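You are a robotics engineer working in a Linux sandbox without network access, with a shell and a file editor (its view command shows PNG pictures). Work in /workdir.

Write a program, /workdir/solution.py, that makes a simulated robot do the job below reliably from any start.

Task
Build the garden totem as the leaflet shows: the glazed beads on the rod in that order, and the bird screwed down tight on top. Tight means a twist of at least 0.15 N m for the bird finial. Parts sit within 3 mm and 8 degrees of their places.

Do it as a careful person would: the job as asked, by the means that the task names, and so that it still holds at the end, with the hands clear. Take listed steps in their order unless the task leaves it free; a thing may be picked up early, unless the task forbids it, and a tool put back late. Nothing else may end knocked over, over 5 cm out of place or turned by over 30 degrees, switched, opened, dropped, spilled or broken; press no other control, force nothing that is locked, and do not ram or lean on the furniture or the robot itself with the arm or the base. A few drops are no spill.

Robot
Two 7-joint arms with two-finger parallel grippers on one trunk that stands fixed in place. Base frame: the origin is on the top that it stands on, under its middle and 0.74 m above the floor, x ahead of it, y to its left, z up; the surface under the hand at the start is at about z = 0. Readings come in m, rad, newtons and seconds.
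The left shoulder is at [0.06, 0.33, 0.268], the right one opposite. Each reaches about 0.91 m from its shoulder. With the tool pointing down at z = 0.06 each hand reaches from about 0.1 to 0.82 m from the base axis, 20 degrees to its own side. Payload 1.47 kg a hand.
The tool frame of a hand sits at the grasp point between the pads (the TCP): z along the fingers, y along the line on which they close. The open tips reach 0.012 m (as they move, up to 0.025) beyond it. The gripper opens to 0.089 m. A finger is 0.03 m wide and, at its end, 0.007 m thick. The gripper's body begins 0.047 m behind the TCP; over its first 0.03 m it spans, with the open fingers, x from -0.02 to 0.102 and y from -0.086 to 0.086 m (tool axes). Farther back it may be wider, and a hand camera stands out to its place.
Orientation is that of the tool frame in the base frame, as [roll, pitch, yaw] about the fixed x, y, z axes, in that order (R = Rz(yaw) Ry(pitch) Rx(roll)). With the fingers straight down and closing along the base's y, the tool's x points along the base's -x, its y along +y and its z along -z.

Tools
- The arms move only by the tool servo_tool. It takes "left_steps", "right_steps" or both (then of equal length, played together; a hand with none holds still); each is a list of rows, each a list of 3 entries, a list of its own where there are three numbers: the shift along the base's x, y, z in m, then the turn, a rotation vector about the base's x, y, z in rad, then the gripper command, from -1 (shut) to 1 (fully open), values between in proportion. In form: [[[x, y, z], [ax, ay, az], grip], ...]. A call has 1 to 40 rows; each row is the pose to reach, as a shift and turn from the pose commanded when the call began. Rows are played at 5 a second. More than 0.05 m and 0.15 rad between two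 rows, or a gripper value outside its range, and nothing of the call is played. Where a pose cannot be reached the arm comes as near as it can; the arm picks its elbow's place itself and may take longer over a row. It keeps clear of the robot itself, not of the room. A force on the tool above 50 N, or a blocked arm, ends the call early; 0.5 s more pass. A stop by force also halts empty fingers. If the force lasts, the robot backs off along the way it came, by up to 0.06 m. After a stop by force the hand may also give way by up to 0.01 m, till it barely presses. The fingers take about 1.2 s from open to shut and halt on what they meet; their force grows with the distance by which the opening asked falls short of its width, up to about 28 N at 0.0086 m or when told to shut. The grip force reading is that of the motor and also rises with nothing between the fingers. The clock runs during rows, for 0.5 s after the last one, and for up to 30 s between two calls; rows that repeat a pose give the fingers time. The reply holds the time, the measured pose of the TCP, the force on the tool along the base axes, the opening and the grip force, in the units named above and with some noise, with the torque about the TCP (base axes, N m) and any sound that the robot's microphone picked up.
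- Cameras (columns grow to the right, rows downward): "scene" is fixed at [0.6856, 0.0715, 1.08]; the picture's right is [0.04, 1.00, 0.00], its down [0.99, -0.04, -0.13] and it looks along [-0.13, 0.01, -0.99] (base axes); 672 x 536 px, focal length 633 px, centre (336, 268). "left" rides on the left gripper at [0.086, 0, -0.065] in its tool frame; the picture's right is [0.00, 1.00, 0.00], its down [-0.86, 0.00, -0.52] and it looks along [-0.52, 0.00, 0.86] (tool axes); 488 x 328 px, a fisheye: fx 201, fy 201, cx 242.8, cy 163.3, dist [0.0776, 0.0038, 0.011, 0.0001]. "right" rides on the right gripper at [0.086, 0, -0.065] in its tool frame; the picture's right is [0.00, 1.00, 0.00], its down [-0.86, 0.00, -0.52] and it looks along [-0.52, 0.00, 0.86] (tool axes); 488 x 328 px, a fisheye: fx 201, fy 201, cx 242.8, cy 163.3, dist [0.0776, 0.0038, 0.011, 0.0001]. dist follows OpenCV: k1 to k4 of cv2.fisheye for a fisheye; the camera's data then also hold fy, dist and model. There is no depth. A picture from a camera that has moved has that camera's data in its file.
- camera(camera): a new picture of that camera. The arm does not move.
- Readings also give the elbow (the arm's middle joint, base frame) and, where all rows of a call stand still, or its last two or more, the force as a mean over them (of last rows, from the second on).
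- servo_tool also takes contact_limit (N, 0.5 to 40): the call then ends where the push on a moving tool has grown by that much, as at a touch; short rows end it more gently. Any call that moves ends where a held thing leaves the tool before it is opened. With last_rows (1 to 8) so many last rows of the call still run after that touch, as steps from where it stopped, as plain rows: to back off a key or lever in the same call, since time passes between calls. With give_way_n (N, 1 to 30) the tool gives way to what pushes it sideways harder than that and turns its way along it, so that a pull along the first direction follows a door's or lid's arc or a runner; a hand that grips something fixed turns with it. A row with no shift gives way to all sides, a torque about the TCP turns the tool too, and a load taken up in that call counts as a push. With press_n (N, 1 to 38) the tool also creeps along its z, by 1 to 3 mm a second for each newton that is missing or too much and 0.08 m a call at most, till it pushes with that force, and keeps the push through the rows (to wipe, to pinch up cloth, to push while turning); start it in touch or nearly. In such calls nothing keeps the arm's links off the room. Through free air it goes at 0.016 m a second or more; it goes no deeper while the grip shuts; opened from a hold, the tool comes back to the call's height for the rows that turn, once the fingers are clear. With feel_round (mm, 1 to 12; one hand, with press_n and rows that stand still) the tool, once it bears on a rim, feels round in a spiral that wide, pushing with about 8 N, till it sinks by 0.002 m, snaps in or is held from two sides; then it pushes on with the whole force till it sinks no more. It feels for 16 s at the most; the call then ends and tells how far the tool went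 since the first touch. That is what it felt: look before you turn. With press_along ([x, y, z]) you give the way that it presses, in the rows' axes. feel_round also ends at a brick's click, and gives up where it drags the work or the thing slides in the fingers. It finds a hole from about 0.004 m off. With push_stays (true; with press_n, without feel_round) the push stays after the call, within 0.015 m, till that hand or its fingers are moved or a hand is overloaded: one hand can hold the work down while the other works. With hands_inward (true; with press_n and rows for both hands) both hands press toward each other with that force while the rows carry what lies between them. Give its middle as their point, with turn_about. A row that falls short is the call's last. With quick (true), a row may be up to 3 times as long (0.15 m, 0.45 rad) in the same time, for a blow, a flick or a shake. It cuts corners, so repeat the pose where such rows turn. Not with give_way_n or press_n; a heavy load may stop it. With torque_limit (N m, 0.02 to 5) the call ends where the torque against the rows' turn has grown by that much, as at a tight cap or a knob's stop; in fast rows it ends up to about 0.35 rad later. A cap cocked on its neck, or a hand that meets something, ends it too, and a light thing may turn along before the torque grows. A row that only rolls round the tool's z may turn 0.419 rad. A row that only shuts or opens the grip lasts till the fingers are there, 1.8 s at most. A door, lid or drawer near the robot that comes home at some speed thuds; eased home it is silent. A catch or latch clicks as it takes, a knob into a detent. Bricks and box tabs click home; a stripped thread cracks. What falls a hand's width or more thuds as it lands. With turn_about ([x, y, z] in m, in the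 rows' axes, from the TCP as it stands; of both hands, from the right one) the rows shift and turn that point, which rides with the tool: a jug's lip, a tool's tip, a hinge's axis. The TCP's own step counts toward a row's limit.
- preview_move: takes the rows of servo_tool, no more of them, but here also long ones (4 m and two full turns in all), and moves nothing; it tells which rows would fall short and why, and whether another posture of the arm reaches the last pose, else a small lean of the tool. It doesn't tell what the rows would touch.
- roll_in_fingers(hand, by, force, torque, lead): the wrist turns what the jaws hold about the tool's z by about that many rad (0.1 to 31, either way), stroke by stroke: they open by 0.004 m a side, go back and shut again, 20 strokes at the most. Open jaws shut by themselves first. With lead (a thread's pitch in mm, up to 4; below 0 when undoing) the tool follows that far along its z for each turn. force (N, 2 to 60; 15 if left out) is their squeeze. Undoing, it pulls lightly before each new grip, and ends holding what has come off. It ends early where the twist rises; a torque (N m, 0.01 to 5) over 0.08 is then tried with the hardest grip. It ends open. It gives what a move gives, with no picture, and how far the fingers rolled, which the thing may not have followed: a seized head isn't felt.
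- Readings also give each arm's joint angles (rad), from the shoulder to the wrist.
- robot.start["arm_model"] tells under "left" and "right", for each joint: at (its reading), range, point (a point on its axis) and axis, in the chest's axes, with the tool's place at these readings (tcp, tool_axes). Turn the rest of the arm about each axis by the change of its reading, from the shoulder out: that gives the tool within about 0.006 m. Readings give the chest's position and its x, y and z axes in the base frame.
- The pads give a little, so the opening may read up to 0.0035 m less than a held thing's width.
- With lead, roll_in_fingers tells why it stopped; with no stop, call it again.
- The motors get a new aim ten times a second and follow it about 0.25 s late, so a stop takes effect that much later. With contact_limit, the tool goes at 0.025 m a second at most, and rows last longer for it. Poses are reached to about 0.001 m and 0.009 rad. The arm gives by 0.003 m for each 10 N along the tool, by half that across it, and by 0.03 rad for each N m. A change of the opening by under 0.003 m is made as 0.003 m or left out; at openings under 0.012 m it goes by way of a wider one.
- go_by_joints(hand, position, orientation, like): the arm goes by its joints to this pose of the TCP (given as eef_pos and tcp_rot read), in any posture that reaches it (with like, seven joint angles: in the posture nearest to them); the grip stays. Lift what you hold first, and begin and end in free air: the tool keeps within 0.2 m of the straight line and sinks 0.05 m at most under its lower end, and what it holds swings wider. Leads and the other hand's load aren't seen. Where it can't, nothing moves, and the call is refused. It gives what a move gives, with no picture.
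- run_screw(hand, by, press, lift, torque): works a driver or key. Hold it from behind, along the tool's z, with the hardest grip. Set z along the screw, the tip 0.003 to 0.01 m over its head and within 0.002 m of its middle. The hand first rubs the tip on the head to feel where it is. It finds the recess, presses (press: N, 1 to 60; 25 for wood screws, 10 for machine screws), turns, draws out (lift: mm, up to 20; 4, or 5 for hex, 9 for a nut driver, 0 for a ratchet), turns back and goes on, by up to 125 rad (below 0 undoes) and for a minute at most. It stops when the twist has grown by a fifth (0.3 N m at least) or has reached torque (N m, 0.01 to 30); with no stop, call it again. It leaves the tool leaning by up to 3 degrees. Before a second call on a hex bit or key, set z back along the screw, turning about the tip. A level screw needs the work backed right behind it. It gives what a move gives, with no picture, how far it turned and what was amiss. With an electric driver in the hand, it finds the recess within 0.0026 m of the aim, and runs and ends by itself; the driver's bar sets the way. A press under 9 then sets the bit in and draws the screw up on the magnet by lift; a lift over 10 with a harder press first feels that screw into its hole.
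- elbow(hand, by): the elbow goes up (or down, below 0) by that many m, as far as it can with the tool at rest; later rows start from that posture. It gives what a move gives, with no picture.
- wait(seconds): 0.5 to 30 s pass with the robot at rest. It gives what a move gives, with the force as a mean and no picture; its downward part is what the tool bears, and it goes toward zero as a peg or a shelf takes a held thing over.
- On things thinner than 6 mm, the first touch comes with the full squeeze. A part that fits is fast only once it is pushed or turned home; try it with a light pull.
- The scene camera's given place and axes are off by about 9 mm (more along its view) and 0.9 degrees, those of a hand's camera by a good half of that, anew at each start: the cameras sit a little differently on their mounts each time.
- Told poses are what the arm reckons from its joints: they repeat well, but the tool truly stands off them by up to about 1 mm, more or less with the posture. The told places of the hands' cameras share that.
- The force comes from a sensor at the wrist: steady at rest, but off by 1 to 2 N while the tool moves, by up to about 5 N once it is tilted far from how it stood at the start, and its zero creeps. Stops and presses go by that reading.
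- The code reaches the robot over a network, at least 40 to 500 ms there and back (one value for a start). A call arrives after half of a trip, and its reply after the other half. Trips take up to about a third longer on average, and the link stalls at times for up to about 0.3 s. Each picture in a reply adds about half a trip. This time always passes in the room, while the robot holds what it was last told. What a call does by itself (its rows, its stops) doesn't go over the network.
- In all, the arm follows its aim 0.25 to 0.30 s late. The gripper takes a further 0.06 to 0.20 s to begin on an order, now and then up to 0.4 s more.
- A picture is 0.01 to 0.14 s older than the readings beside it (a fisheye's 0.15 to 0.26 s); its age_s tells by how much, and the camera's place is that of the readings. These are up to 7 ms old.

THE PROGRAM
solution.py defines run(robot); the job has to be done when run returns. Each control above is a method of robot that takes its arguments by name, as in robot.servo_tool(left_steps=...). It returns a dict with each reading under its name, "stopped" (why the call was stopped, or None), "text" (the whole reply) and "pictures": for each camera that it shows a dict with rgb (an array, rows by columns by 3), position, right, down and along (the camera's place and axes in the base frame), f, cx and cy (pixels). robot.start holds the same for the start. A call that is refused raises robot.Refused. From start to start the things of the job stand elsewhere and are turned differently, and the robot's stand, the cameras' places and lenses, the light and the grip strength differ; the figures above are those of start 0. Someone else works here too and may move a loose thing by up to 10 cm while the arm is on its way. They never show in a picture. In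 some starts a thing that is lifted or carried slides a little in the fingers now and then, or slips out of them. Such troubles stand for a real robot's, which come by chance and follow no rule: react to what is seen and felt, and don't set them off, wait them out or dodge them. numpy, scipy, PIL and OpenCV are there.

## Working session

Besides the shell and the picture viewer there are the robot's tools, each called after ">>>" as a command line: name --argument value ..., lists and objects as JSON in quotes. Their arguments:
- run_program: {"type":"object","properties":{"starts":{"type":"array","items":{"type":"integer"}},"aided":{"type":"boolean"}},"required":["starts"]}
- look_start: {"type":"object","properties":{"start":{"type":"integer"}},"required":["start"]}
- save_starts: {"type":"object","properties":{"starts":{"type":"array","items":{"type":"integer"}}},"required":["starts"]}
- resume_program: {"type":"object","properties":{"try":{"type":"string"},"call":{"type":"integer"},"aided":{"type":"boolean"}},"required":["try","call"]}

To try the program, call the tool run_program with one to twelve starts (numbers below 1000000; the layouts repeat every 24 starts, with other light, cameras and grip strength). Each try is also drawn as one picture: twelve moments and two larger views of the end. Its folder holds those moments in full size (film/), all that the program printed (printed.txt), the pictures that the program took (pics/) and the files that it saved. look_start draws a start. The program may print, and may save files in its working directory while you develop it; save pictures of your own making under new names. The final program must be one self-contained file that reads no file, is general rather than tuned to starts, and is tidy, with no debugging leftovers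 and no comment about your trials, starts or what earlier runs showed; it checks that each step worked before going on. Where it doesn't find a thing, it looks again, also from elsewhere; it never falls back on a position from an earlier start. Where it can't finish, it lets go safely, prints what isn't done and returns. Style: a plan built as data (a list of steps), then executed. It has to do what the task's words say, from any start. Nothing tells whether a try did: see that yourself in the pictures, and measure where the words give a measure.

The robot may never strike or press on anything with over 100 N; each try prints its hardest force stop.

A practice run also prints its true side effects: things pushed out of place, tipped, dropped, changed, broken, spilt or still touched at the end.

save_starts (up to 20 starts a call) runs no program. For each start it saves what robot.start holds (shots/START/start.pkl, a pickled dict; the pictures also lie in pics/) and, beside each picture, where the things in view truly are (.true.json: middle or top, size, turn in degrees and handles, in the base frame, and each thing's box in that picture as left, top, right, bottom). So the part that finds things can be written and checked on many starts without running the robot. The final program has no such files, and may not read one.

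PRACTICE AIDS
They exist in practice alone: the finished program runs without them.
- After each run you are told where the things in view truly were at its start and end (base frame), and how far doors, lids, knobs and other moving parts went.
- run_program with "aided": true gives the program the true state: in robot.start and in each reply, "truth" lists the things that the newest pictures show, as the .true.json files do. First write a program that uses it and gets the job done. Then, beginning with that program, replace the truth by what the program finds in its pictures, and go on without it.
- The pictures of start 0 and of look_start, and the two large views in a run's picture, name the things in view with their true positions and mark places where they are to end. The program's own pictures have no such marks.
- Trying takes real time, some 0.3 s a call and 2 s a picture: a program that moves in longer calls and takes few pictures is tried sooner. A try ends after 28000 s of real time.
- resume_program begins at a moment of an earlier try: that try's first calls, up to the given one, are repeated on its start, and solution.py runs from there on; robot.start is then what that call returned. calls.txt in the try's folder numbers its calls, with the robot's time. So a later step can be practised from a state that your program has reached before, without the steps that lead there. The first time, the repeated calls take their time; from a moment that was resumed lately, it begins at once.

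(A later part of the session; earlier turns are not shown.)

View /workdir/view/sheet0.png

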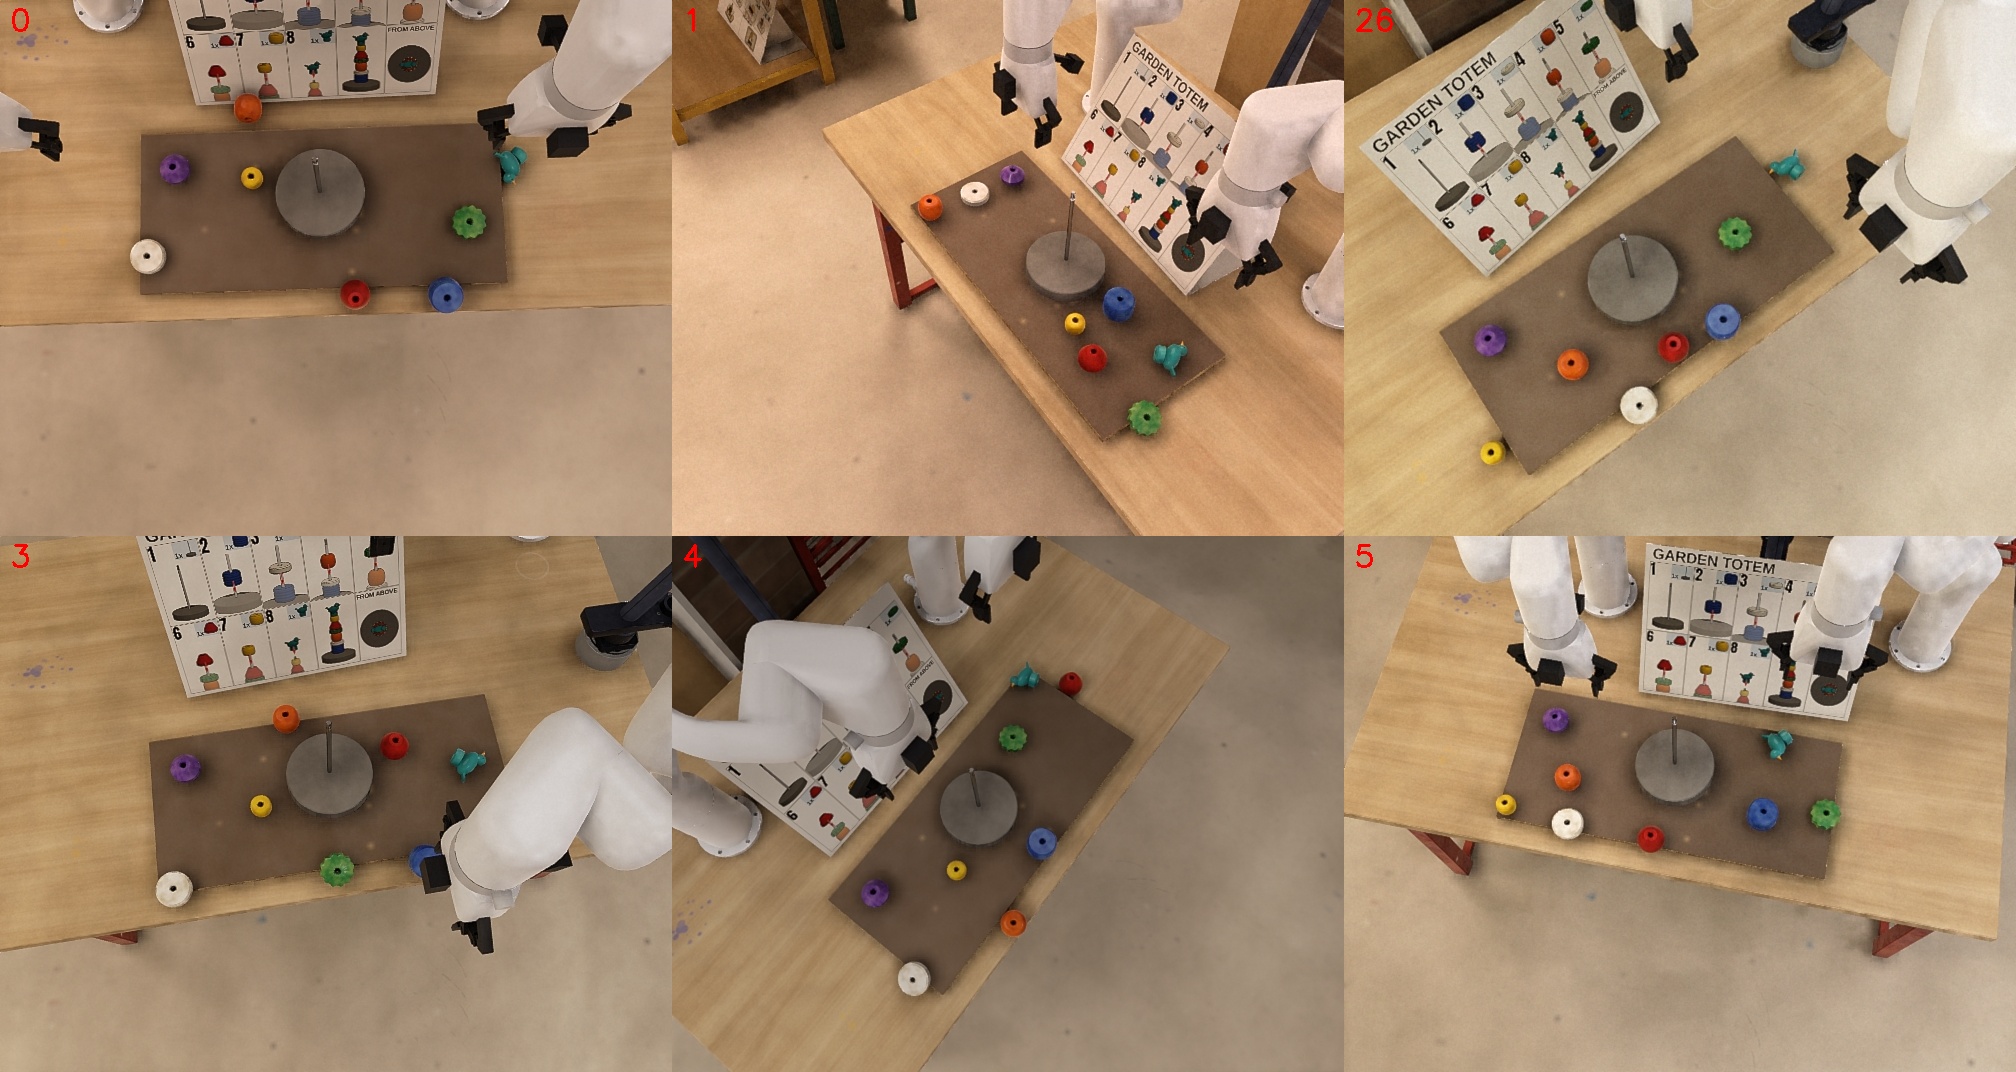

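View /workdir/view/sheet1.png

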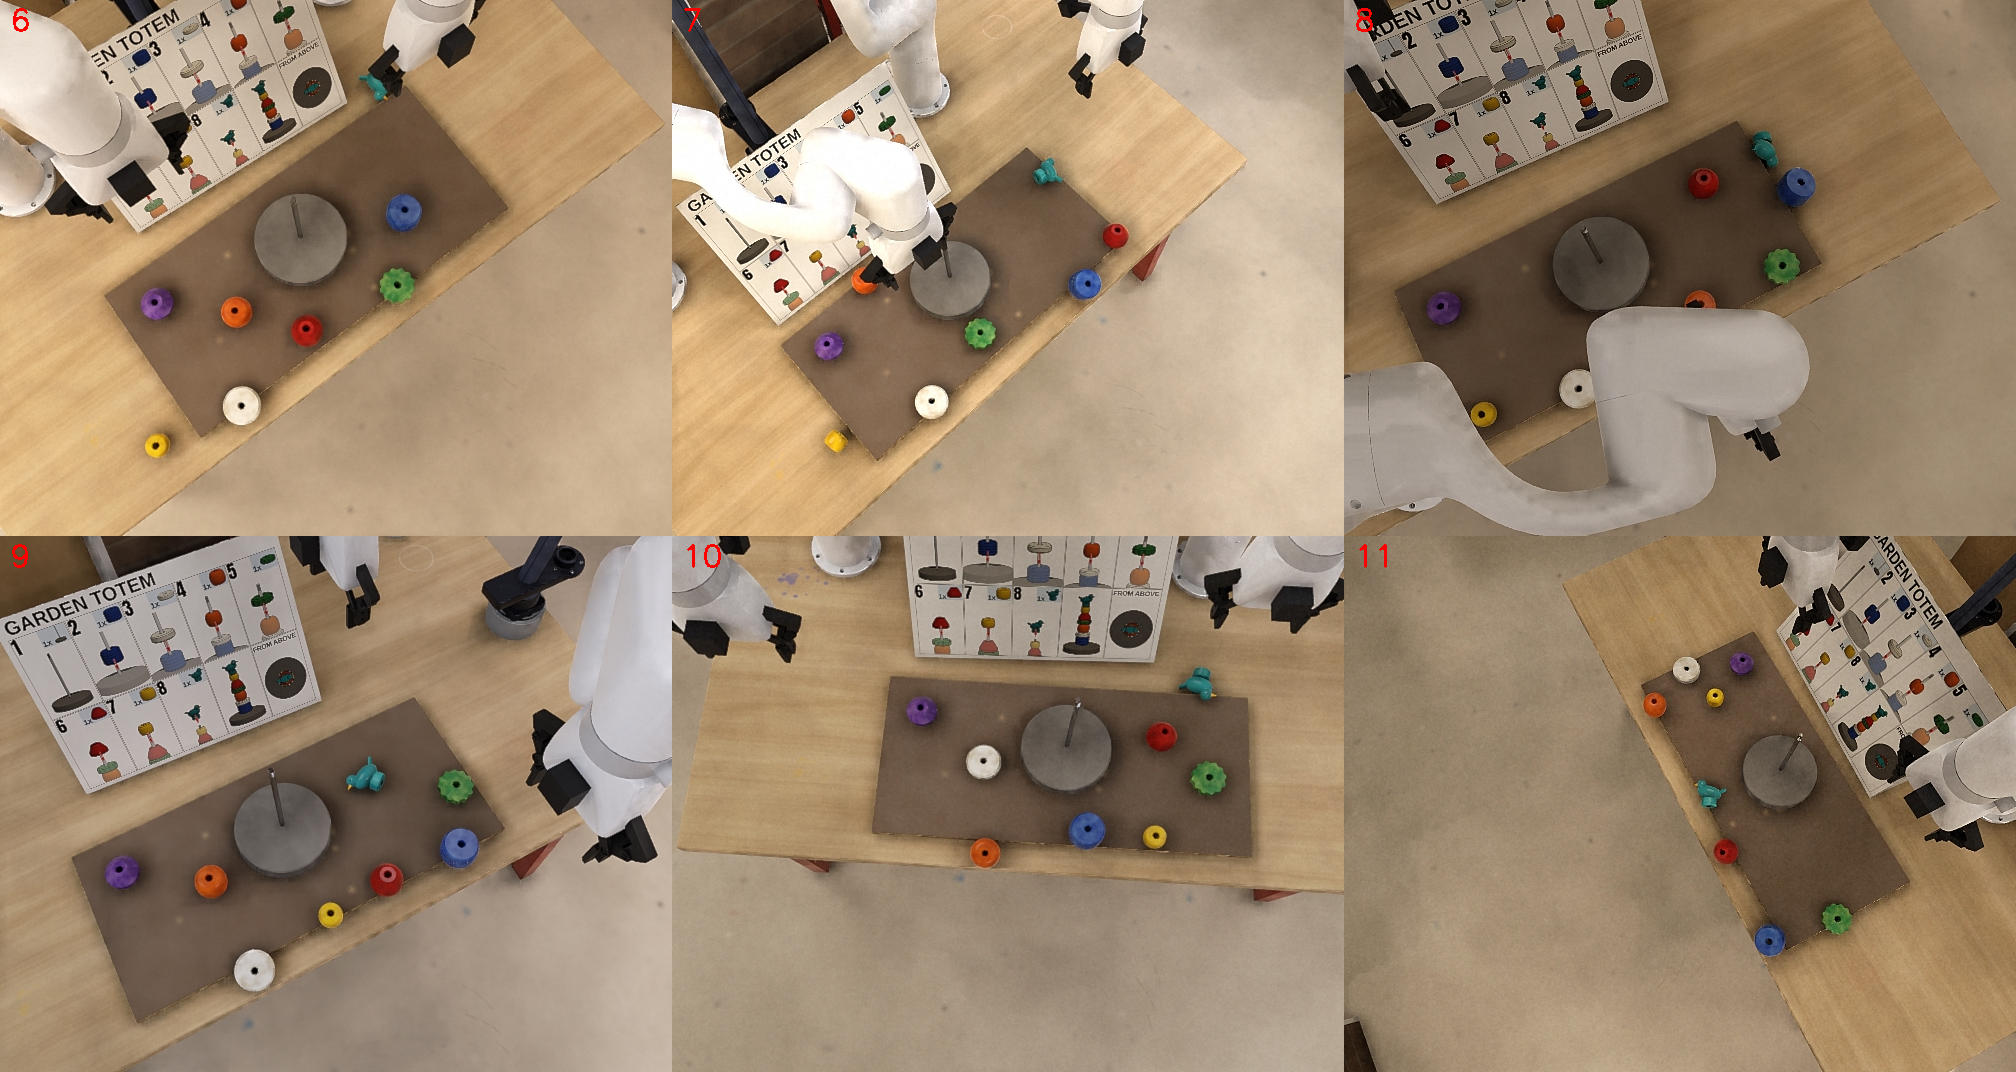

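View /workdir/view/sheet2.png

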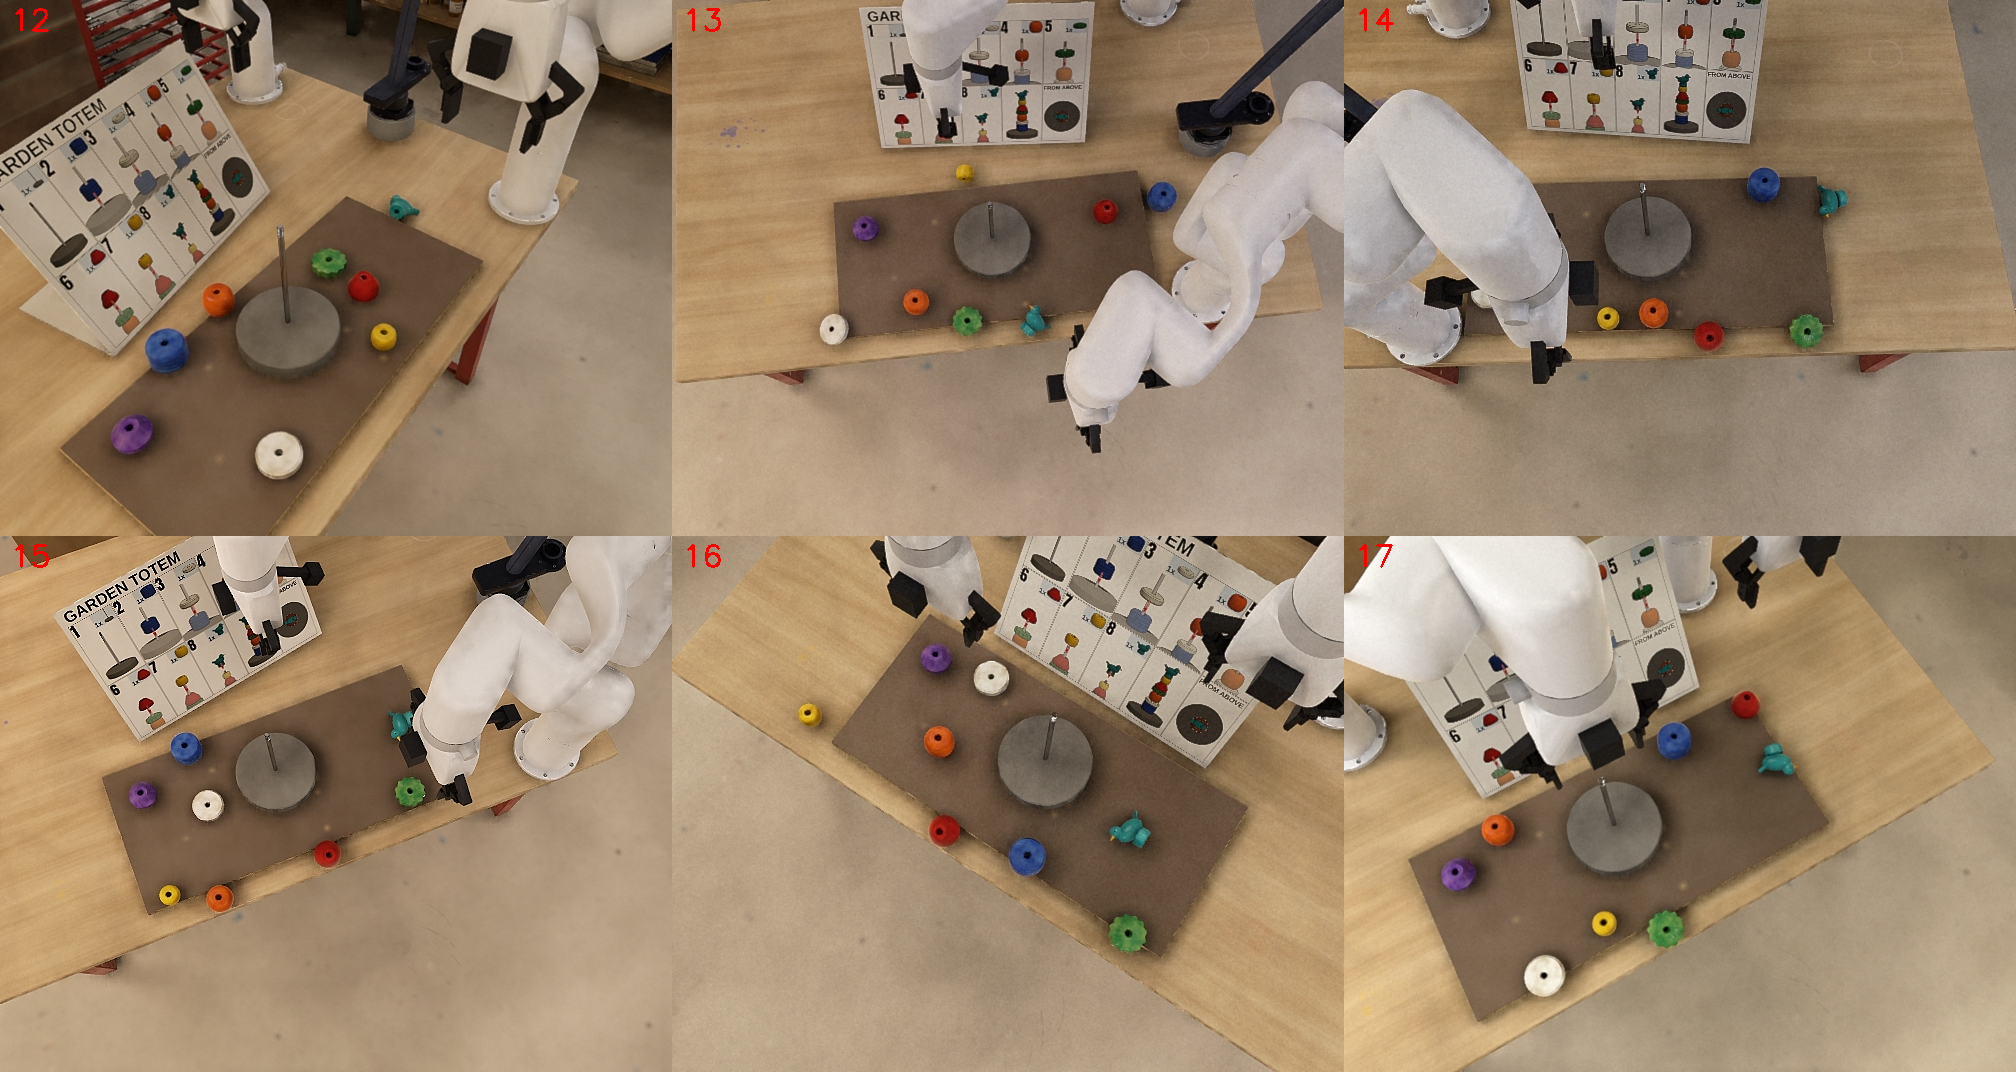

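View /workdir/view/sheet3.png

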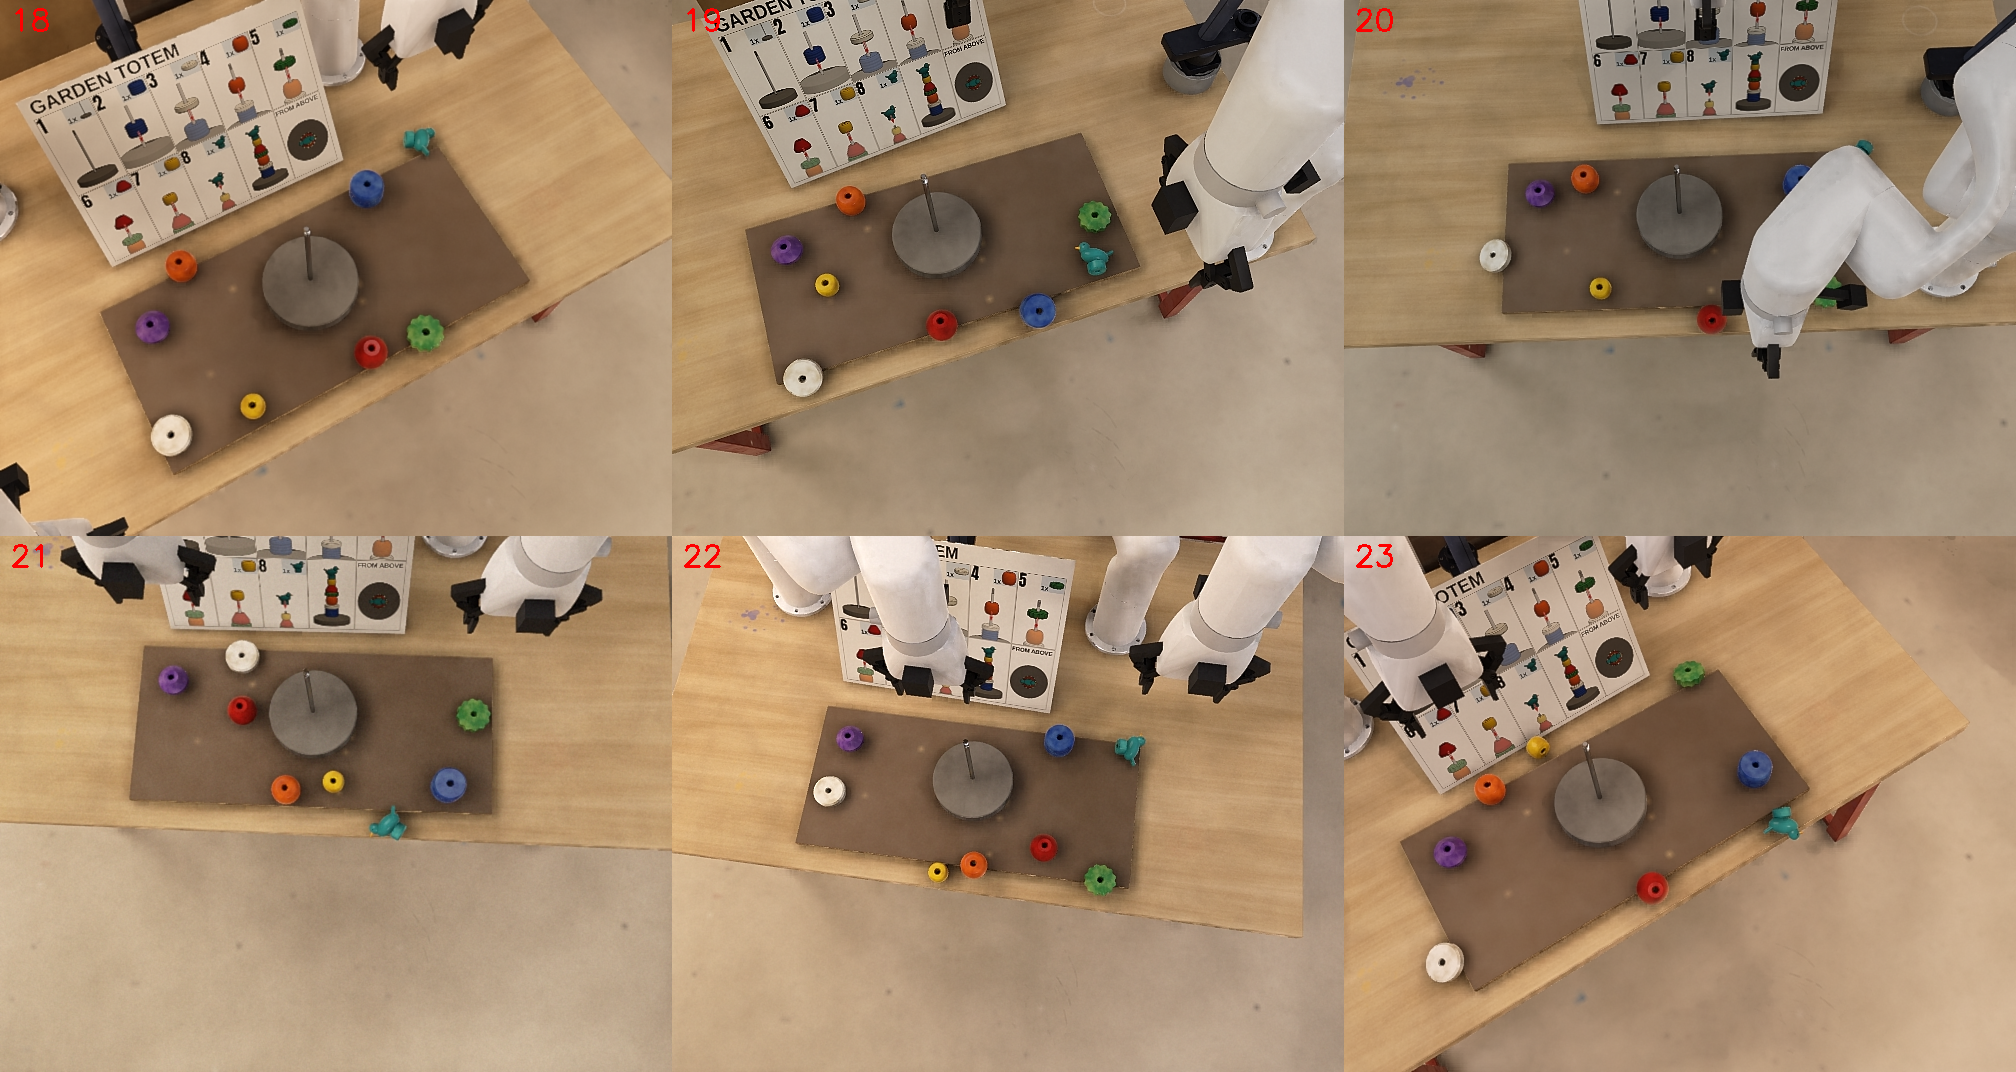

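```bash
cd /workdir; python3 - <<'E'
import pickle,cv2,numpy as np,json
def crop(s,c,x0,y0,x1,y1,k):
    d=pickle.load(open(f'shots/{s}/start.pkl','rb'))
    return cv2.resize(d['pictures'][c]['rgb'][y0:y1,x0:x1,::-1],None,fx=k,fy=k,interpolation=cv2.INTER_CUBIC)
cv2.imwrite('view/leaf.png',crop(18,'scene',10,0,350,270,4))
# compare layouts s and s+24
for s in [0,1,3,13]:
  for ss in (s,s+24):
    T={}
    for c in ['scene','left','right']:
        for t in json.load(open(f'/workdir/shots/{ss}/pics/000_{c}.true.json'))['things']: T[t['name']]=t
    d=pickle.load(open(f'shots/{ss}/start.pkl','rb'))
    print(ss,d['left_eef_pos'],d['right_eef_pos'],d['pictures']['scene']['position'],[(n[:4],T[n]['centre'],T[n]['tilt']) for n in sorted(T)][:4])
    print(d['pictures']['left']['dist'],d['pictures']['left']['cx'],d['pictures']['left']['f'],d['pictures']['right']['f'])
E
```

```text
0 [0.4381, 0.3174, 0.3131] [0.4339, -0.3299, 0.3128] [0.6856 0.0715 1.08  ] [('ball', [0.28, -0.08, 0.023], 97), ('barr', [0.404, -0.075, 0.025], 0), ('bird', [0.391, 0.366, 0.015], 91), ('cone', [0.61, 0.093, 0.024], 21)]
[0.0776 0.0038 0.011  0.0001] 242.8 201.0 201.0
24 [0.406, 0.2749, 0.2832] [0.434, -0.3303, 0.2833] [0.7134 0.1777 1.0652] [('ball', [0.28, -0.08, 0.023], 97), ('barr', [0.404, -0.075, 0.025], 0), ('bird', [0.391, 0.366, 0.015], 91), ('cone', [0.61, 0.093, 0.024], 21)]
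[0.0776 0.0038 0.011  0.0001] 242.8 201.0 201.0
1 [0.384, 0.2586, 0.2992] [0.4414, -0.1401, 0.2872] [1.0118 0.6174 1.1472] [('ball', [0.572, -0.274, 0.032], 0), ('barr', [0.501, 0.104, 0.025], 0), ('bird', [0.407, 0.252, 0.026], 96), ('cone', [0.517, 0.174, 0.029], 0)]
[0.0776 0.0038 0.011  0.0001] 242.8 201.0 201.0
25 [0.3545, 0.1667, 0.3287] [0.3716, -0.1226, 0.3113] [0.8713 0.0561 0.9964] [('ball', [0.572, -0.274, 0.032], 0), ('barr', [0.501, 0.104, 0.025], 0), ('bird', [0.407, 0.252, 0.026], 96), ('cone', [0.517, 0.174, 0.029], 0)]
[0.0776 0.0038 0.011  0.0001] 242.8 201.0 201.0
3 [0.4441, 0.4454, 0.268] [0.4606, -0.0434, 0.3508] [0.6116 0.5426 0.9729] [('ball', [0.62, 0.07, 0.032], 0), ('barr', [0.684, 0.223, 0.025], 0), ('bird', [0.319, 0.201, 0.026], 96), ('cone', [0.437, 0.146, 0.029], 0)]
[0.0776 0.0038 0.011  0.0001] 242.8 201.0 201.0
27 [0.3421, 0.3118, 0.3366] [0.3893, -0.0428, 0.3027] [0.6359 0.5677 0.9723] [('ball', [0.62, 0.07, 0.032], 0), ('barr', [0.684, 0.223, 0.025], 0), ('bird', [0.319, 0.201, 0.026], 96), ('cone', [0.437, 0.146, 0.029], 0)]
[0.0776 0.0038 0.011  0.0001] 242.8 201.0 201.0
13 [0.3616, 0.5286, 0.3399] [0.5179, 0.0201, 0.2754] [0.4859 0.6138 1.3825] [('ball', [0.618, 0.295, 0.032], 0), ('barr', [0.5, 0.037, 0.017], 97), ('bird', [0.397, 0.356, 0.021], 75), ('cone', [0.229, 0.15, 0.029], 0)]
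[0.0776 0.0038 0.011  0.0001] 242.8 201.0 201.0
37 [0.3516, 0.5359, 0.3717] [0.4628, 0.0048, 0.2642] [0.5705 0.4215 1.0622] [('ball', [0.618, 0.295, 0.032], 0), ('barr', [0.5, 0.037, 0.017], 97), ('bird', [0.397, 0.356, 0.021], 75), ('cone', [0.229, 0.15, 0.029], 0)]
[0.0776 0.0038 0.011  0.0001] 242.8 201.0 201.0
```

View /workdir/view/leaf.png

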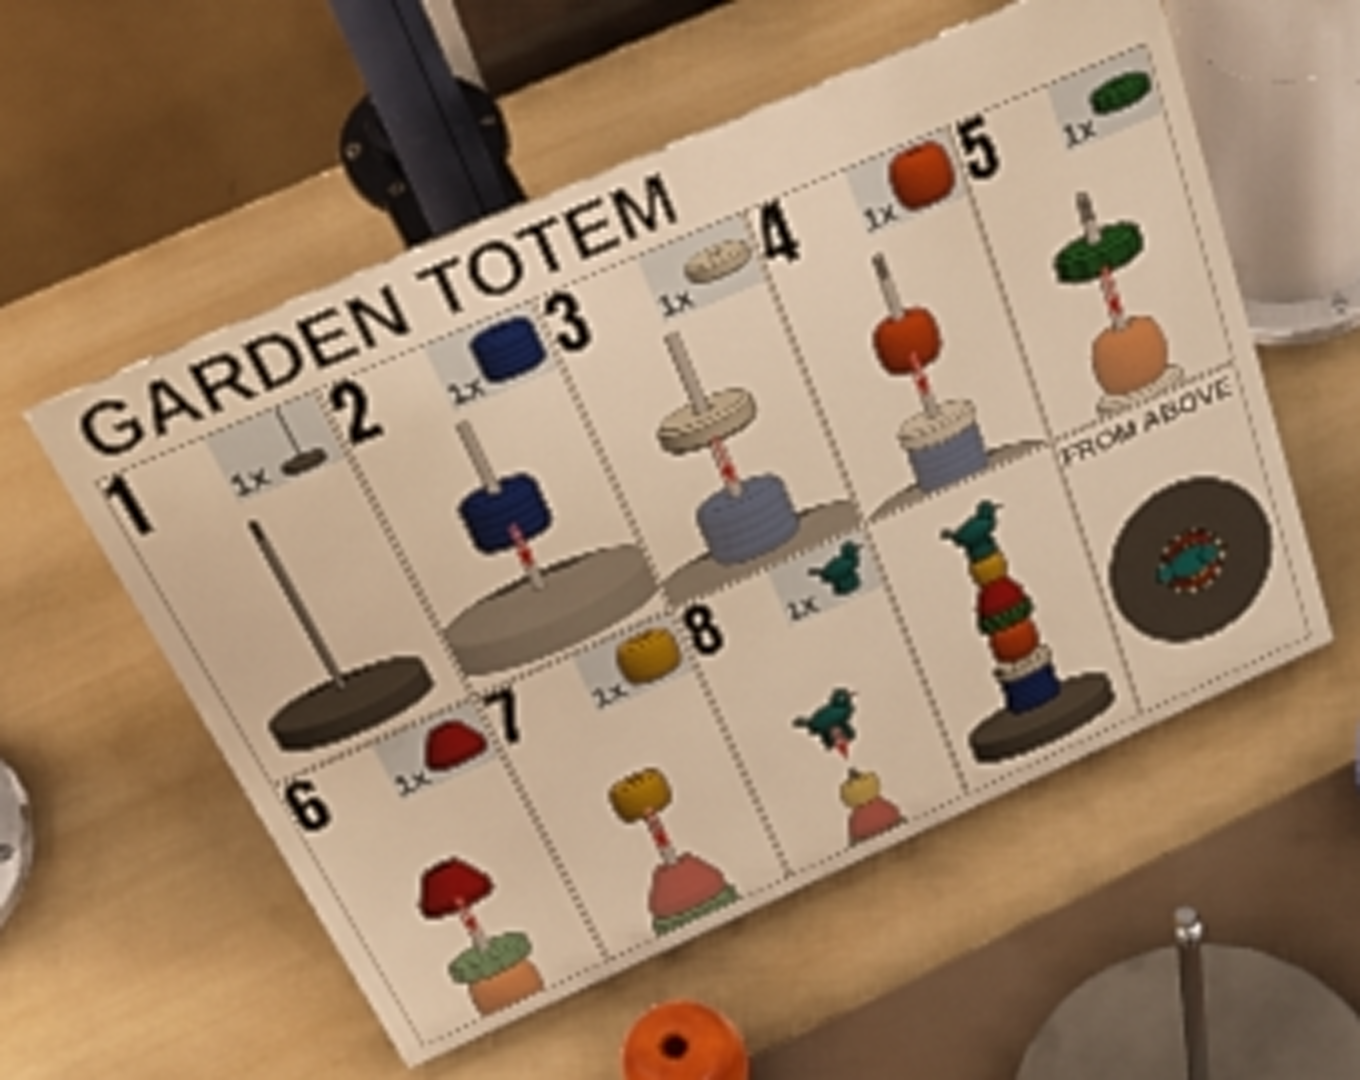

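```bash
cd /workdir; cat > dev/base0.py <<'E'
import numpy as np, pickle, os, time
from scipy.spatial.transform import Rotation as Rot
def frame(psi, th):
    z=np.array([np.sin(th)*np.cos(psi),np.sin(th)*np.sin(psi),-np.cos(th)]); y=np.array([-np.sin(psi),np.cos(psi),0.])
    return np.column_stack([np.cross(y,z),y,z])
class X:
    def __init__(s,robot):
        s.r=robot; s.last=robot.start; s.grip={'left':1.,'right':1.}; s.log=[]; s.truth={}
        s.note(robot.start)
    def note(s,rep):
        if 'left_eef_pos' in rep: s.last=rep
        for t in (rep.get('truth') or []) if not isinstance(rep.get('truth'),dict) else rep['truth'].get('things',[]): s.truth[t['name']]=t
        return rep
    def pose(s,h): return np.array(s.last[h+'_eef_pos']),Rot.from_euler('xyz',s.last[h+'_tcp_rot']).as_matrix()
    def move(s,h,p=None,R=None,grip=None,step=0.04,ang=0.13,hold=1,**kw):
        p0,R0=s.pose(h)
        p=p0 if p is None else np.array(p,float); R=R0 if R is None else R
        if grip is not None: s.grip[h]=grip
        rv=Rot.from_matrix(R@R0.T).as_rotvec(); d=p-p0
        n=max(1,int(np.ceil(max(np.linalg.norm(d)/step,np.linalg.norm(rv)/ang))))
        rows=[[list(d*k/n),list(rv*k/n),s.grip[h]] for k in list(range(1,n+1))+[n]*hold][:40]
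        t=time.time()
        rep=s.note(s.r.servo_tool(**{h+'_steps':rows},**kw))
        p1,R1=s.pose(h)
        print('move',h,np.round(p,4),'err',np.round((p1-p)*1000,1),round(np.linalg.norm(Rot.from_matrix(R1@R.T).as_rotvec()),4),'F',rep[h+'_contact_force'],'gap',rep[h+'_finger_gap'],rep['stopped'],list(rep['pictures']),'t',rep['t'],'real',round(time.time()-t,1),'q',rep[h+'_joint angles'])
        return rep
    def shot(s,c,tag=''):
        t=time.time()
        rep=s.note(s.r.camera(camera=c))
        s.log.append((tag,c,rep['pictures'][c],{k:v for k,v in s.last.items() if k!='pictures'}))
        print('shot',len(s.log)-1,tag,c,round(time.time()-t,1))
        return rep
    def save(s): pickle.dump((s.log,s.truth),open('log.pkl','wb'))
E
cat dev/base0.py > solution.py; cat >> solution.py <<'E'
def run(robot):
    print(os.getcwd(), os.listdir('.'), os.cpu_count())
    print(robot.start.get('truth'))
    x=X(robot)
    T=x.truth
    rep=x.shot('left'); print({k:v for k,v in rep.items() if k not in('pictures','truth')})
    b=np.array(T['bird finial']['centre'])
    rep=x.move('left',b+[0,0,0.2],frame(0,0)); print(rep['text'])
    for psi,th,dz in [(0,0,0.06),(-1.2,0,0.06),(-1.2,-0.5,0.05),(1.2,0,0.06),(0,-0.6,0.05),(0,0.4,0.05)]:
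        x.move('left',b+[0,0,dz],frame(psi,th)); x.shot('left','bird')
    x.move('left',b+[0,0,0.28],frame(0,0))
    f=np.array([0.435,-0.01,0.228])
    x.move('right',[0.4,-0.35,0.32],frame(0,0))
    for psi,th,dz in [(-0.7,0,0.03),(-0.7,0.58,0.04),(-0.7,-0.6,0.03),(-1.5,0,0.03)]:
        x.move('left',f+[0,0,dz+0.03],frame(psi,th))
        x.move('left',f+[0,0,dz],frame(psi,th)); x.shot('left','rod')
    x.move('left',[0.5,0.0,0.36],frame(0,0))
    x.move('right',[0.5,-0.25,0.40],frame(np.pi/2,0))
    x.move('right',[0.5,-0.25,0.44],frame(np.pi/2,1.0))
    x.shot('right','gripper')
    x.move('left',grip=0.2,hold=6)
    x.shot('right','gripper');x.shot('left','fingers')
    x.move('left',grip=-1,hold=6)
    x.shot('right','gripper');x.shot('left','fingers')
    x.shot('scene')
    x.save()
E
```

```text
(no output)
```

>>> run_program --starts '[1]' --aided true

```text
start 1: the program ran to its end; ended at 60 s after 39 calls; force stops 0; side effects: none; picture: runs/004_start1/film.png
truly, at the start (base frame, m): ribbed drum bead middle [0.413, 0.119, 0.031], turned 1.0 degrees; disc bead middle [0.473, -0.263, 0.02], turned -179.0 degrees; ball bead middle [0.572, -0.274, 0.032], turned 88.0 degrees; fluted bead middle [0.516, 0.31, 0.017], turned -151.0 degrees; cone bead middle [0.517, 0.174, 0.029], turned -89.0 degrees; barrel bead middle [0.501, 0.104, 0.025], turned -41.0 degrees; bird finial middle [0.407, 0.252, 0.026], turned -137.0 degrees; lozenge bead middle [0.385, -0.255, 0.029], turned 90.0 degrees; totem foot middle [0.435, -0.01, 0.12], turned 90.0 degrees; totem ware board middle [0.455, -0.01, 0.006], turned 90.0 degrees; garden totem leaflet middle [0.174, -0.04, 0.133], turned 86.0 degrees
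truly, at the end (base frame, m): ribbed drum bead middle [0.413, 0.119, 0.031], turned 1.0 degrees; disc bead middle [0.473, -0.263, 0.02], turned -179.0 degrees; ball bead middle [0.572, -0.274, 0.032], turned 88.0 degrees; fluted bead middle [0.516, 0.31, 0.017], turned -151.0 degrees; cone bead middle [0.517, 0.174, 0.029], turned -89.0 degrees; barrel bead middle [0.501, 0.104, 0.025], turned -41.0 degrees; bird finial middle [0.407, 0.252, 0.026], turned -137.0 degrees; totem foot middle [0.435, -0.01, 0.12], turned 90.0 degrees; totem ware board middle [0.455, -0.01, 0.006], turned 90.0 degrees; lozenge bead middle [0.385, -0.255, 0.029], turned 90.0 degrees; garden totem leaflet middle [0.174, -0.04, 0.133], turned 86.0 degrees
 [0.904, -0.675, -0.696, 2.204, -0.414, 1.494, -2.78]
move left [ 0.435 -0.01   0.288] err [ 0.1 -0.1  0.4] 0.01 F [-0.7, 0.0, -0.1] gap 0.0888 None [] t 28.9 real 1.7 q [2.796, -1.15, -1.213, 1.653, -1.101, 1.868, -2.381]
move left [ 0.435 -0.01   0.258] err [0.1 0.6 0.5] 0.0064 F [-0.2, 0.1, 0.1] gap 0.0888 None [] t 30.2 real 0.8 q [2.758, -1.194, -1.239, 1.738, -1.133, 1.805, -2.372]
shot 7 rod left 1.0
move left [ 0.435 -0.01   0.298] err [-0.8 -0.2 -0.2] 0.0032 F [1.0, 0.4, -0.9] gap 0.0888 None [] t 32.7 real 1.5 q [2.426, -1.323, -1.056, 2.239, -1.513, 1.443, -2.22]
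move left [ 0.435 -0.01   0.268] err [ 0.   0.5 -0.5] 0.0033 F [0.8, 0.4, -0.8] gap 0.0888 None [] t 33.9 real 1.0 q [2.412, -1.367, -1.114, 2.292, -1.578, 1.417, -2.199]
shot 8 rod left 1.1
move left [ 0.435 -0.01   0.288] err [ 0.5 -0.2 -3.7] 0.27 F [-1.0, -0.3, 0.4] gap 0.0888 None [] t 37.0 real 1.9 q [3.061, -0.939, -1.602, 1.253, -0.778, 2.014, -2.573]
move left [ 0.435 -0.01   0.258] err [ 1.7  1.8 24.8] 0.27 F [-1.0, -0.3, 0.7] gap 0.0888 None [] t 38.0 real 0.7 q [3.054, -0.906, -1.648, 1.262, -0.742, 1.988, -2.597]
shot 9 rod left 1.0
move left [ 0.435 -0.01   0.288] err [-2.2 -0.5  0.5] 0.0117 F [-0.2, 0.1, 0.0] gap 0.0888 None [] t 41.0 real 1.8 q [3.058, -1.58, -0.827, 1.637, -1.52, 2.311, -3.06]
move left [ 0.435 -0.01   0.258] err [-2.2 -0.5 20.6] 0.0114 F [-0.2, -0.1, -0.2] gap 0.0888 None [] t 42.1 real 0.7 q [3.06, -1.614, -0.824, 1.662, -1.545, 2.318, -3.056]
shot 10 rod left 0.9
move left [0.5  0.   0.36] err [ 0.7  0.  -0.2] 0.0056 F [0.1, -0.1, 0.0] gap 0.0888 None [] t 46.0 real 2.4 q [3.054, -1.213, -1.023, 1.203, -1.382, 2.194, -1.866]
move right [ 0.5  -0.25  0.4 ] err [-28.2 -28.6 -21.2] 0.4292 F [-0.2, 0.0, 0.0] gap 0.0888 None [] t 49.6 real 2.7 q [2.628, -1.58, -0.447, 1.651, -1.424, 2.693, -3.058]
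move right [ 0.5  -0.25  0.44] err [-27.3 -27.2 -60.8] 1.0624 F [-0.2, -0.1, 0.1] gap 0.0888 None [] t 51.5 real 1.3 q [2.663, -1.602, -0.407, 1.649, -1.454, 2.717, -3.061]
shot 11 gripper right 1.0
move left [5.008e-01 3.000e-04 3.597e-01] err [ 0.   0.  -0.1] 0.0 F [0.2, -0.1, 0.0] gap 0.0528 None [] t 54.8 real 1.9 q [3.053, -1.215, -1.023, 1.204, -1.382, 2.194, -1.868]
shot 12 gripper right 0.8
shot 13 fingers left 0.9
move left [5.008e-01 3.000e-04 3.596e-01] err [ 0.  -0.1 -0.1] 0.0 F [0.2, -0.1, 0.0] gap 0.0 None [] t 58.7 real 2.0 q [3.053, -1.215, -1.023, 1.204, -1.382, 2.194, -1.868]
shot 14 gripper right 1.0
shot 15 fingers left 0.9
shot 16  scene 0.9
```

```bash
cd /workdir; ls runs/004_start1 runs/004_start1/*/; cut -c1-420 runs/004_start1/printed.txt | head -60; head runs/004_start1/calls.txt
```

```text
runs/004_start1:
calls.txt
film
film.png
log.pkl
pics
printed.txt
solution.py

runs/004_start1/film/:
00_0s.png
01_7s.png
02_15s.png
03_21s.png
04_26s.png
05_33s.png
06_38s.png
07_46s.png
08_52s.png
09_59s.png
10_60s.png
11_60s.png

runs/004_start1/pics/:
000_left.json
000_left.png
000_right.json
000_right.png
000_scene.json
000_scene.png
001_left.json
001_left.png
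004_left.json
004_left.png
007_left.json
007_left.png
009_left.json
009_left.png
012_left.json
012_left.png
014_left.json
014_left.png
017_left.json
017_left.png
023_left.json
023_left.png
027_left.json
027_left.png
031_left.json
031_left.png
034_left.json
034_left.png
040_right.json
040_right.png
042_right.json
042_right.png
043_left.json
043_left.png
046_right.json
046_right.png
047_left.json
047_left.png
048_scene.json
048_scene.png
/workdir/runs/004_start1 ['.link', 'solution.py', 'printed.txt', 'pics'] 2
[{'name': 'ribbed drum bead', 'centre': [0.413, 0.119, 0.031], 'size': [0.056, 0.054, 0.038], 'yaw': 1.0, 'tilt': 0, 'foot_top_z': [0.012, 0.05]}, {'name': 'disc bead', 'centre': [0.473, -0.263, 0.02], 'size': [0.06, 0.057, 0.016], 'yaw': -179.0, 'tilt': 0, 'foot_top_z': [0.012, 0.028]}, {'name': 'ball bead', 'centre': [0.572, -0.274, 0.032], 'size': [0.049, 0.047, 0.04], 'yaw': 88.0, 'tilt': 0, 'foot_top_z': [0.012,
shot 0  left 0.7
{'stopped': None, 'text': 'taken', 'taken': ''}
move left [0.407 0.252 0.226] err [-0.5  0.2  0.2] 0.0021 F [-0.2, -0.1, 0.1] gap 0.0888 None [] t 1.8 real 1.0 q [1.065, -0.534, -0.74, 2.409, -0.38, 1.175, -2.588]
t: 1.8
left_eef_pos: [0.4065, 0.2522, 0.2262]
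left_tcp_rot: [3.142, -0.002, -3.142]
left_contact_force: [-0.2, -0.1, 0.1]
left_ft_torque: [0.0, -0.03, 0.0]
left_finger_gap: 0.0888
left_grip_force: 0.0
left_joint angles: [1.065, -0.534, -0.74, 2.409, -0.38, 1.175, -2.588]
left_elbow: [0.0349, 0.4478, 0.5399]
right_eef_pos: [0.4414, -0.1401, 0.2871]
right_tcp_rot: [3.141, 0.0, 3.14]
right_contact_force: [0.0, -0.1, 0.0]
right_ft_torque: [0.01, 0.01, 0.0]
right_finger_gap: 0.0888
right_grip_force: 0.2
right_joint angles: [1.152, -0.222, -0.628, 2.058, -0.136, 1.267, -2.564]
right_elbow: [0.0789, -0.3639, 0.5631]
left joints allow a turn about the tool's z of: [1.047, -6.109]
chest position: [0.0001, -0.0, 0.268]
chest axes: [[1.0, 0.0, 0.0], [0.0, 1.0, 0.0], [0.0, 0.0, 1.0]]
move left [0.407 0.252 0.086] err [-0.1  0.4 -0.3] 0.0021 F [0.0, 0.0, -0.1] gap 0.0888 None [] t 3.7 real 1.2 q [1.173, -0.208, -0.979, 2.63, -0.288, 0.651, -2.707]
shot 1 bird left 0.9
move left [0.407 0.252 0.086] err [ 0.4 -0.6 -0.9] 0.0907 F [-0.1, 0.0, -0.1] gap 0.0888 None [] t 7.0 real 1.9 q [1.833, -1.747, -1.33, 2.506, -1.484, 1.848, -3.065]
shot 2 bird left 1.0
move left [0.407 0.252 0.076] err [-0.2  0.   0.7] 0.0058 F [-0.8, -0.4, 0.9] gap 0.0888 None [] t 9.3 real 1.2 q [2.258, -1.482, -1.442, 2.215, -1.344, 2.117, -2.974]
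shot 3 bird left 0.8
move left [0.407 0.252 0.086] err [ 0.4  0.3 -0.3] 0.0048 F [0.2, 0.0, 0.1] gap 0.0888 None [] t 14.6 real 2.9 q [1.772, -1.477, -1.384, 2.512, -1.365, 1.6, -0.789]
shot 4 bird left 1.2
move left [0.407 0.252 0.076] err [-0.2 -0.1  0.1] 0.0036 F [-1.9, -0.3, 1.4] gap 0.0888 None [] t 18.2 real 2.2 q [2.121, -1.607, -1.471, 1.976, -1.035, 1.997, -2.04]
shot 5 bird left 0.7
move left [0.407 0.252 0.076] err [-0.2  0.   0.7] 0.0068 F [0.9, -0.1, -0.7] gap 0.0888 None [] t 21.4 real 1.8 q [1.564, -1.686, -1.463, 2.841, -1.885, 1.585, -1.916]
shot 6 bird left 1.3
move left [0.407 0.252 0.306] err [ 0.3 -0.4 -0.6] 0.0034 F [-0.3, 0.0, 0.0] gap 0.0888 None [] t 24.1 real 1.5 q [1.984, -1.342, -0.867, 2.115, -0.962, 2.004, -1.958]
move right [ 0.4  -0.35  0.32] err [-0.5 -0.7 -0.1] 0.0017 F [0.0, 0.1, 0.2] gap 0.0888 None [] t 26.5 real 1.5 q [0.904, -0.675, -0.696, 2.204, -0.414, 1.494, -2.78]
move left [ 0.435 -0.01   0.288] err [ 0.1 -0.1  0.4] 0.01 F [-0.7, 0.0, -0.1] gap 0.0888 None [] t 28.9 real 1.7 q [2.796, -1.15, -1.213, 1.653, -1.101, 1.868, -2.381]
move left [ 0.435 -0.01   0.258] err [0.1 0.6 0.5] 0.0064 F [-0.2, 0.1, 0.1] gap 0.0888 None [] t 30.2 real 0.8 q [2.758, -1.194, -1.239, 1.738, -1.133, 1.805, -2.372]
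shot 7 rod left 1.0
move left [ 0.435 -0.01   0.298] err [-0.8 -0.2 -0.2] 0.0032 F [1.0, 0.4, -0.9] gap 0.0888 None [] t 32.7 real 1.5 q [2.426, -1.323, -1.056, 2.239, -1.513, 1.443, -2.22]
move left [ 0.435 -0.01   0.268] err [ 0.   0.5 -0.5] 0.0033 F [0.8, 0.4, -0.8] gap 0.0888 None [] t 33.9 real 1.0 q [2.412, -1.367, -1.114, 2.292, -1.578, 1.417, -2.199]
shot 8 rod left 1.1
move left [ 0.435 -0.01   0.288] err [ 0.5 -0.2 -3.7] 0.27 F [-1.0, -0.3, 0.4] gap 0.0888 None [] t 37.0 real 1.9 q [3.061, -0.939, -1.602, 1.253, -0.778, 2.014, -2.573]
move left [ 0.435 -0.01   0.258] err [ 1.7  1.8 24.8] 0.27 F [-1.0, -0.3, 0.7] gap 0.0888 None [] t 38.0 real 0.7 q [3.054, -0.906, -1.648, 1.262, -0.742, 1.988, -2.597]
shot 9 rod left 1.0
move left [ 0.435 -0.01   0.288] err [-2.2 -0.5  0.5] 0.0117 F [-0.2, 0.1, 0.0] gap 0.0888 None [] t 41.0 real 1.8 q [3.058, -1.58, -0.827, 1.637, -1.52, 2.311, -3.06]
move left [ 0.435 -0.01   0.258] err [-2.2 -0.5 20.6] 0.0114 F [-0.2, -0.1, -0.2] gap 0.0888 None [] t 42.1 real 0.7 q [3.06, -1.614, -0.824, 1.662, -1.545, 2.318, -3.056]
shot 10 rod left 0.9
move left [0.5  0.   0.36] err [ 0.7  0.  -0.2] 0.0056 F [0.1, -0.1, 0.0] gap 0.0888 None [] t 46.0 real 2.4 q [3.054, -1.213, -1.023, 1.203, -1.382, 2.194, -1.866]
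move right [ 0.5  -0.25  0.4 ] err [-28.2 -28.6 -21.2] 0.4292 F [-0.2, 0.0, 0.0] gap 0.0888 None [] t 49.6 real 2.7 q [2.628, -1.58, -0.447, 1.651, -1.424, 2.693, -3.058]
move right [ 0.5  -0.25  0.44] err [-27.3 -27.2 -60.8] 1.0624 F [-0.2, -0.1, 0.1] gap 0.0888 None [] t 51.5 real 1.3 q [2.663, -1.602, -0.407, 1.649, -1.454, 2.717, -3.061]
shot 11 gripper right 1.0
move left [5.008e-01 3.000e-04 3.597e-01] err [ 0.   0.  -0.1] 0.0 F [0.2, -0.1, 0.0] gap 0.0528 None [] t 54.8 real 1.9 q [3.053, -1.215, -1.023, 1.204, -1.382, 2.194, -1.868]
shot 12 gripper right 0.8
shot 13 fingers left 0.9
move left [5.008e-01 3.000e-04 3.596e-01] err [ 0.  -0.1 -0.1] 0.0 F [0.2, -0.1, 0.0] gap 0.0 None [] t 58.7 real 2.0 q [3.053, -1.215, -1.023, 1.204, -1.382, 2.194, -1.868]
shot 14 gripper right 1.0
1 0.2 s camera
2 1.8 s servo_tool
3 3.7 s servo_tool
4 4.0 s camera
5 7.0 s servo_tool
6 7.3 s camera
7 9.3 s servo_tool
8 9.6 s camera
9 14.6 s servo_tool
10 14.8 s camera
```

```bash
cd /workdir; cat > dev/logsheet.py <<'E'
import pickle,sys,cv2,numpy as np
def sheet(ims,cols,out):
    h=max(i.shape[0] for i in ims); w=max(i.shape[1] for i in ims)
    ims=[cv2.copyMakeBorder(i,0,h-i.shape[0],0,w-i.shape[1],cv2.BORDER_CONSTANT) for i in ims]
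    while len(ims)%cols: ims.append(np.zeros_like(ims[0]))
    cv2.imwrite(out,np.vstack([np.hstack(ims[i:i+cols]) for i in range(0,len(ims),cols)]))
if __name__=='__main__':
    log=pickle.load(open(sys.argv[1]+'/log.pkl','rb'))[0]
    idx=eval(sys.argv[2]); k=float(sys.argv[3]); cols=int(sys.argv[4])
    ims=[]
    for i in idx:
        im=cv2.resize(log[i][2]['rgb'][:,:,::-1],None,fx=k,fy=k,interpolation=cv2.INTER_CUBIC)
        cv2.putText(im,f'{i} {log[i][0]}',(5,20),0,0.6,(0,255,255),2); ims.append(im)
    sheet(ims,cols,'view/log.png')
E
python3 dev/logsheet.py runs/004_start1 "[1,2,3,4,5,6,7,8,9]" 1.35 3
```

```text
(no output)
```

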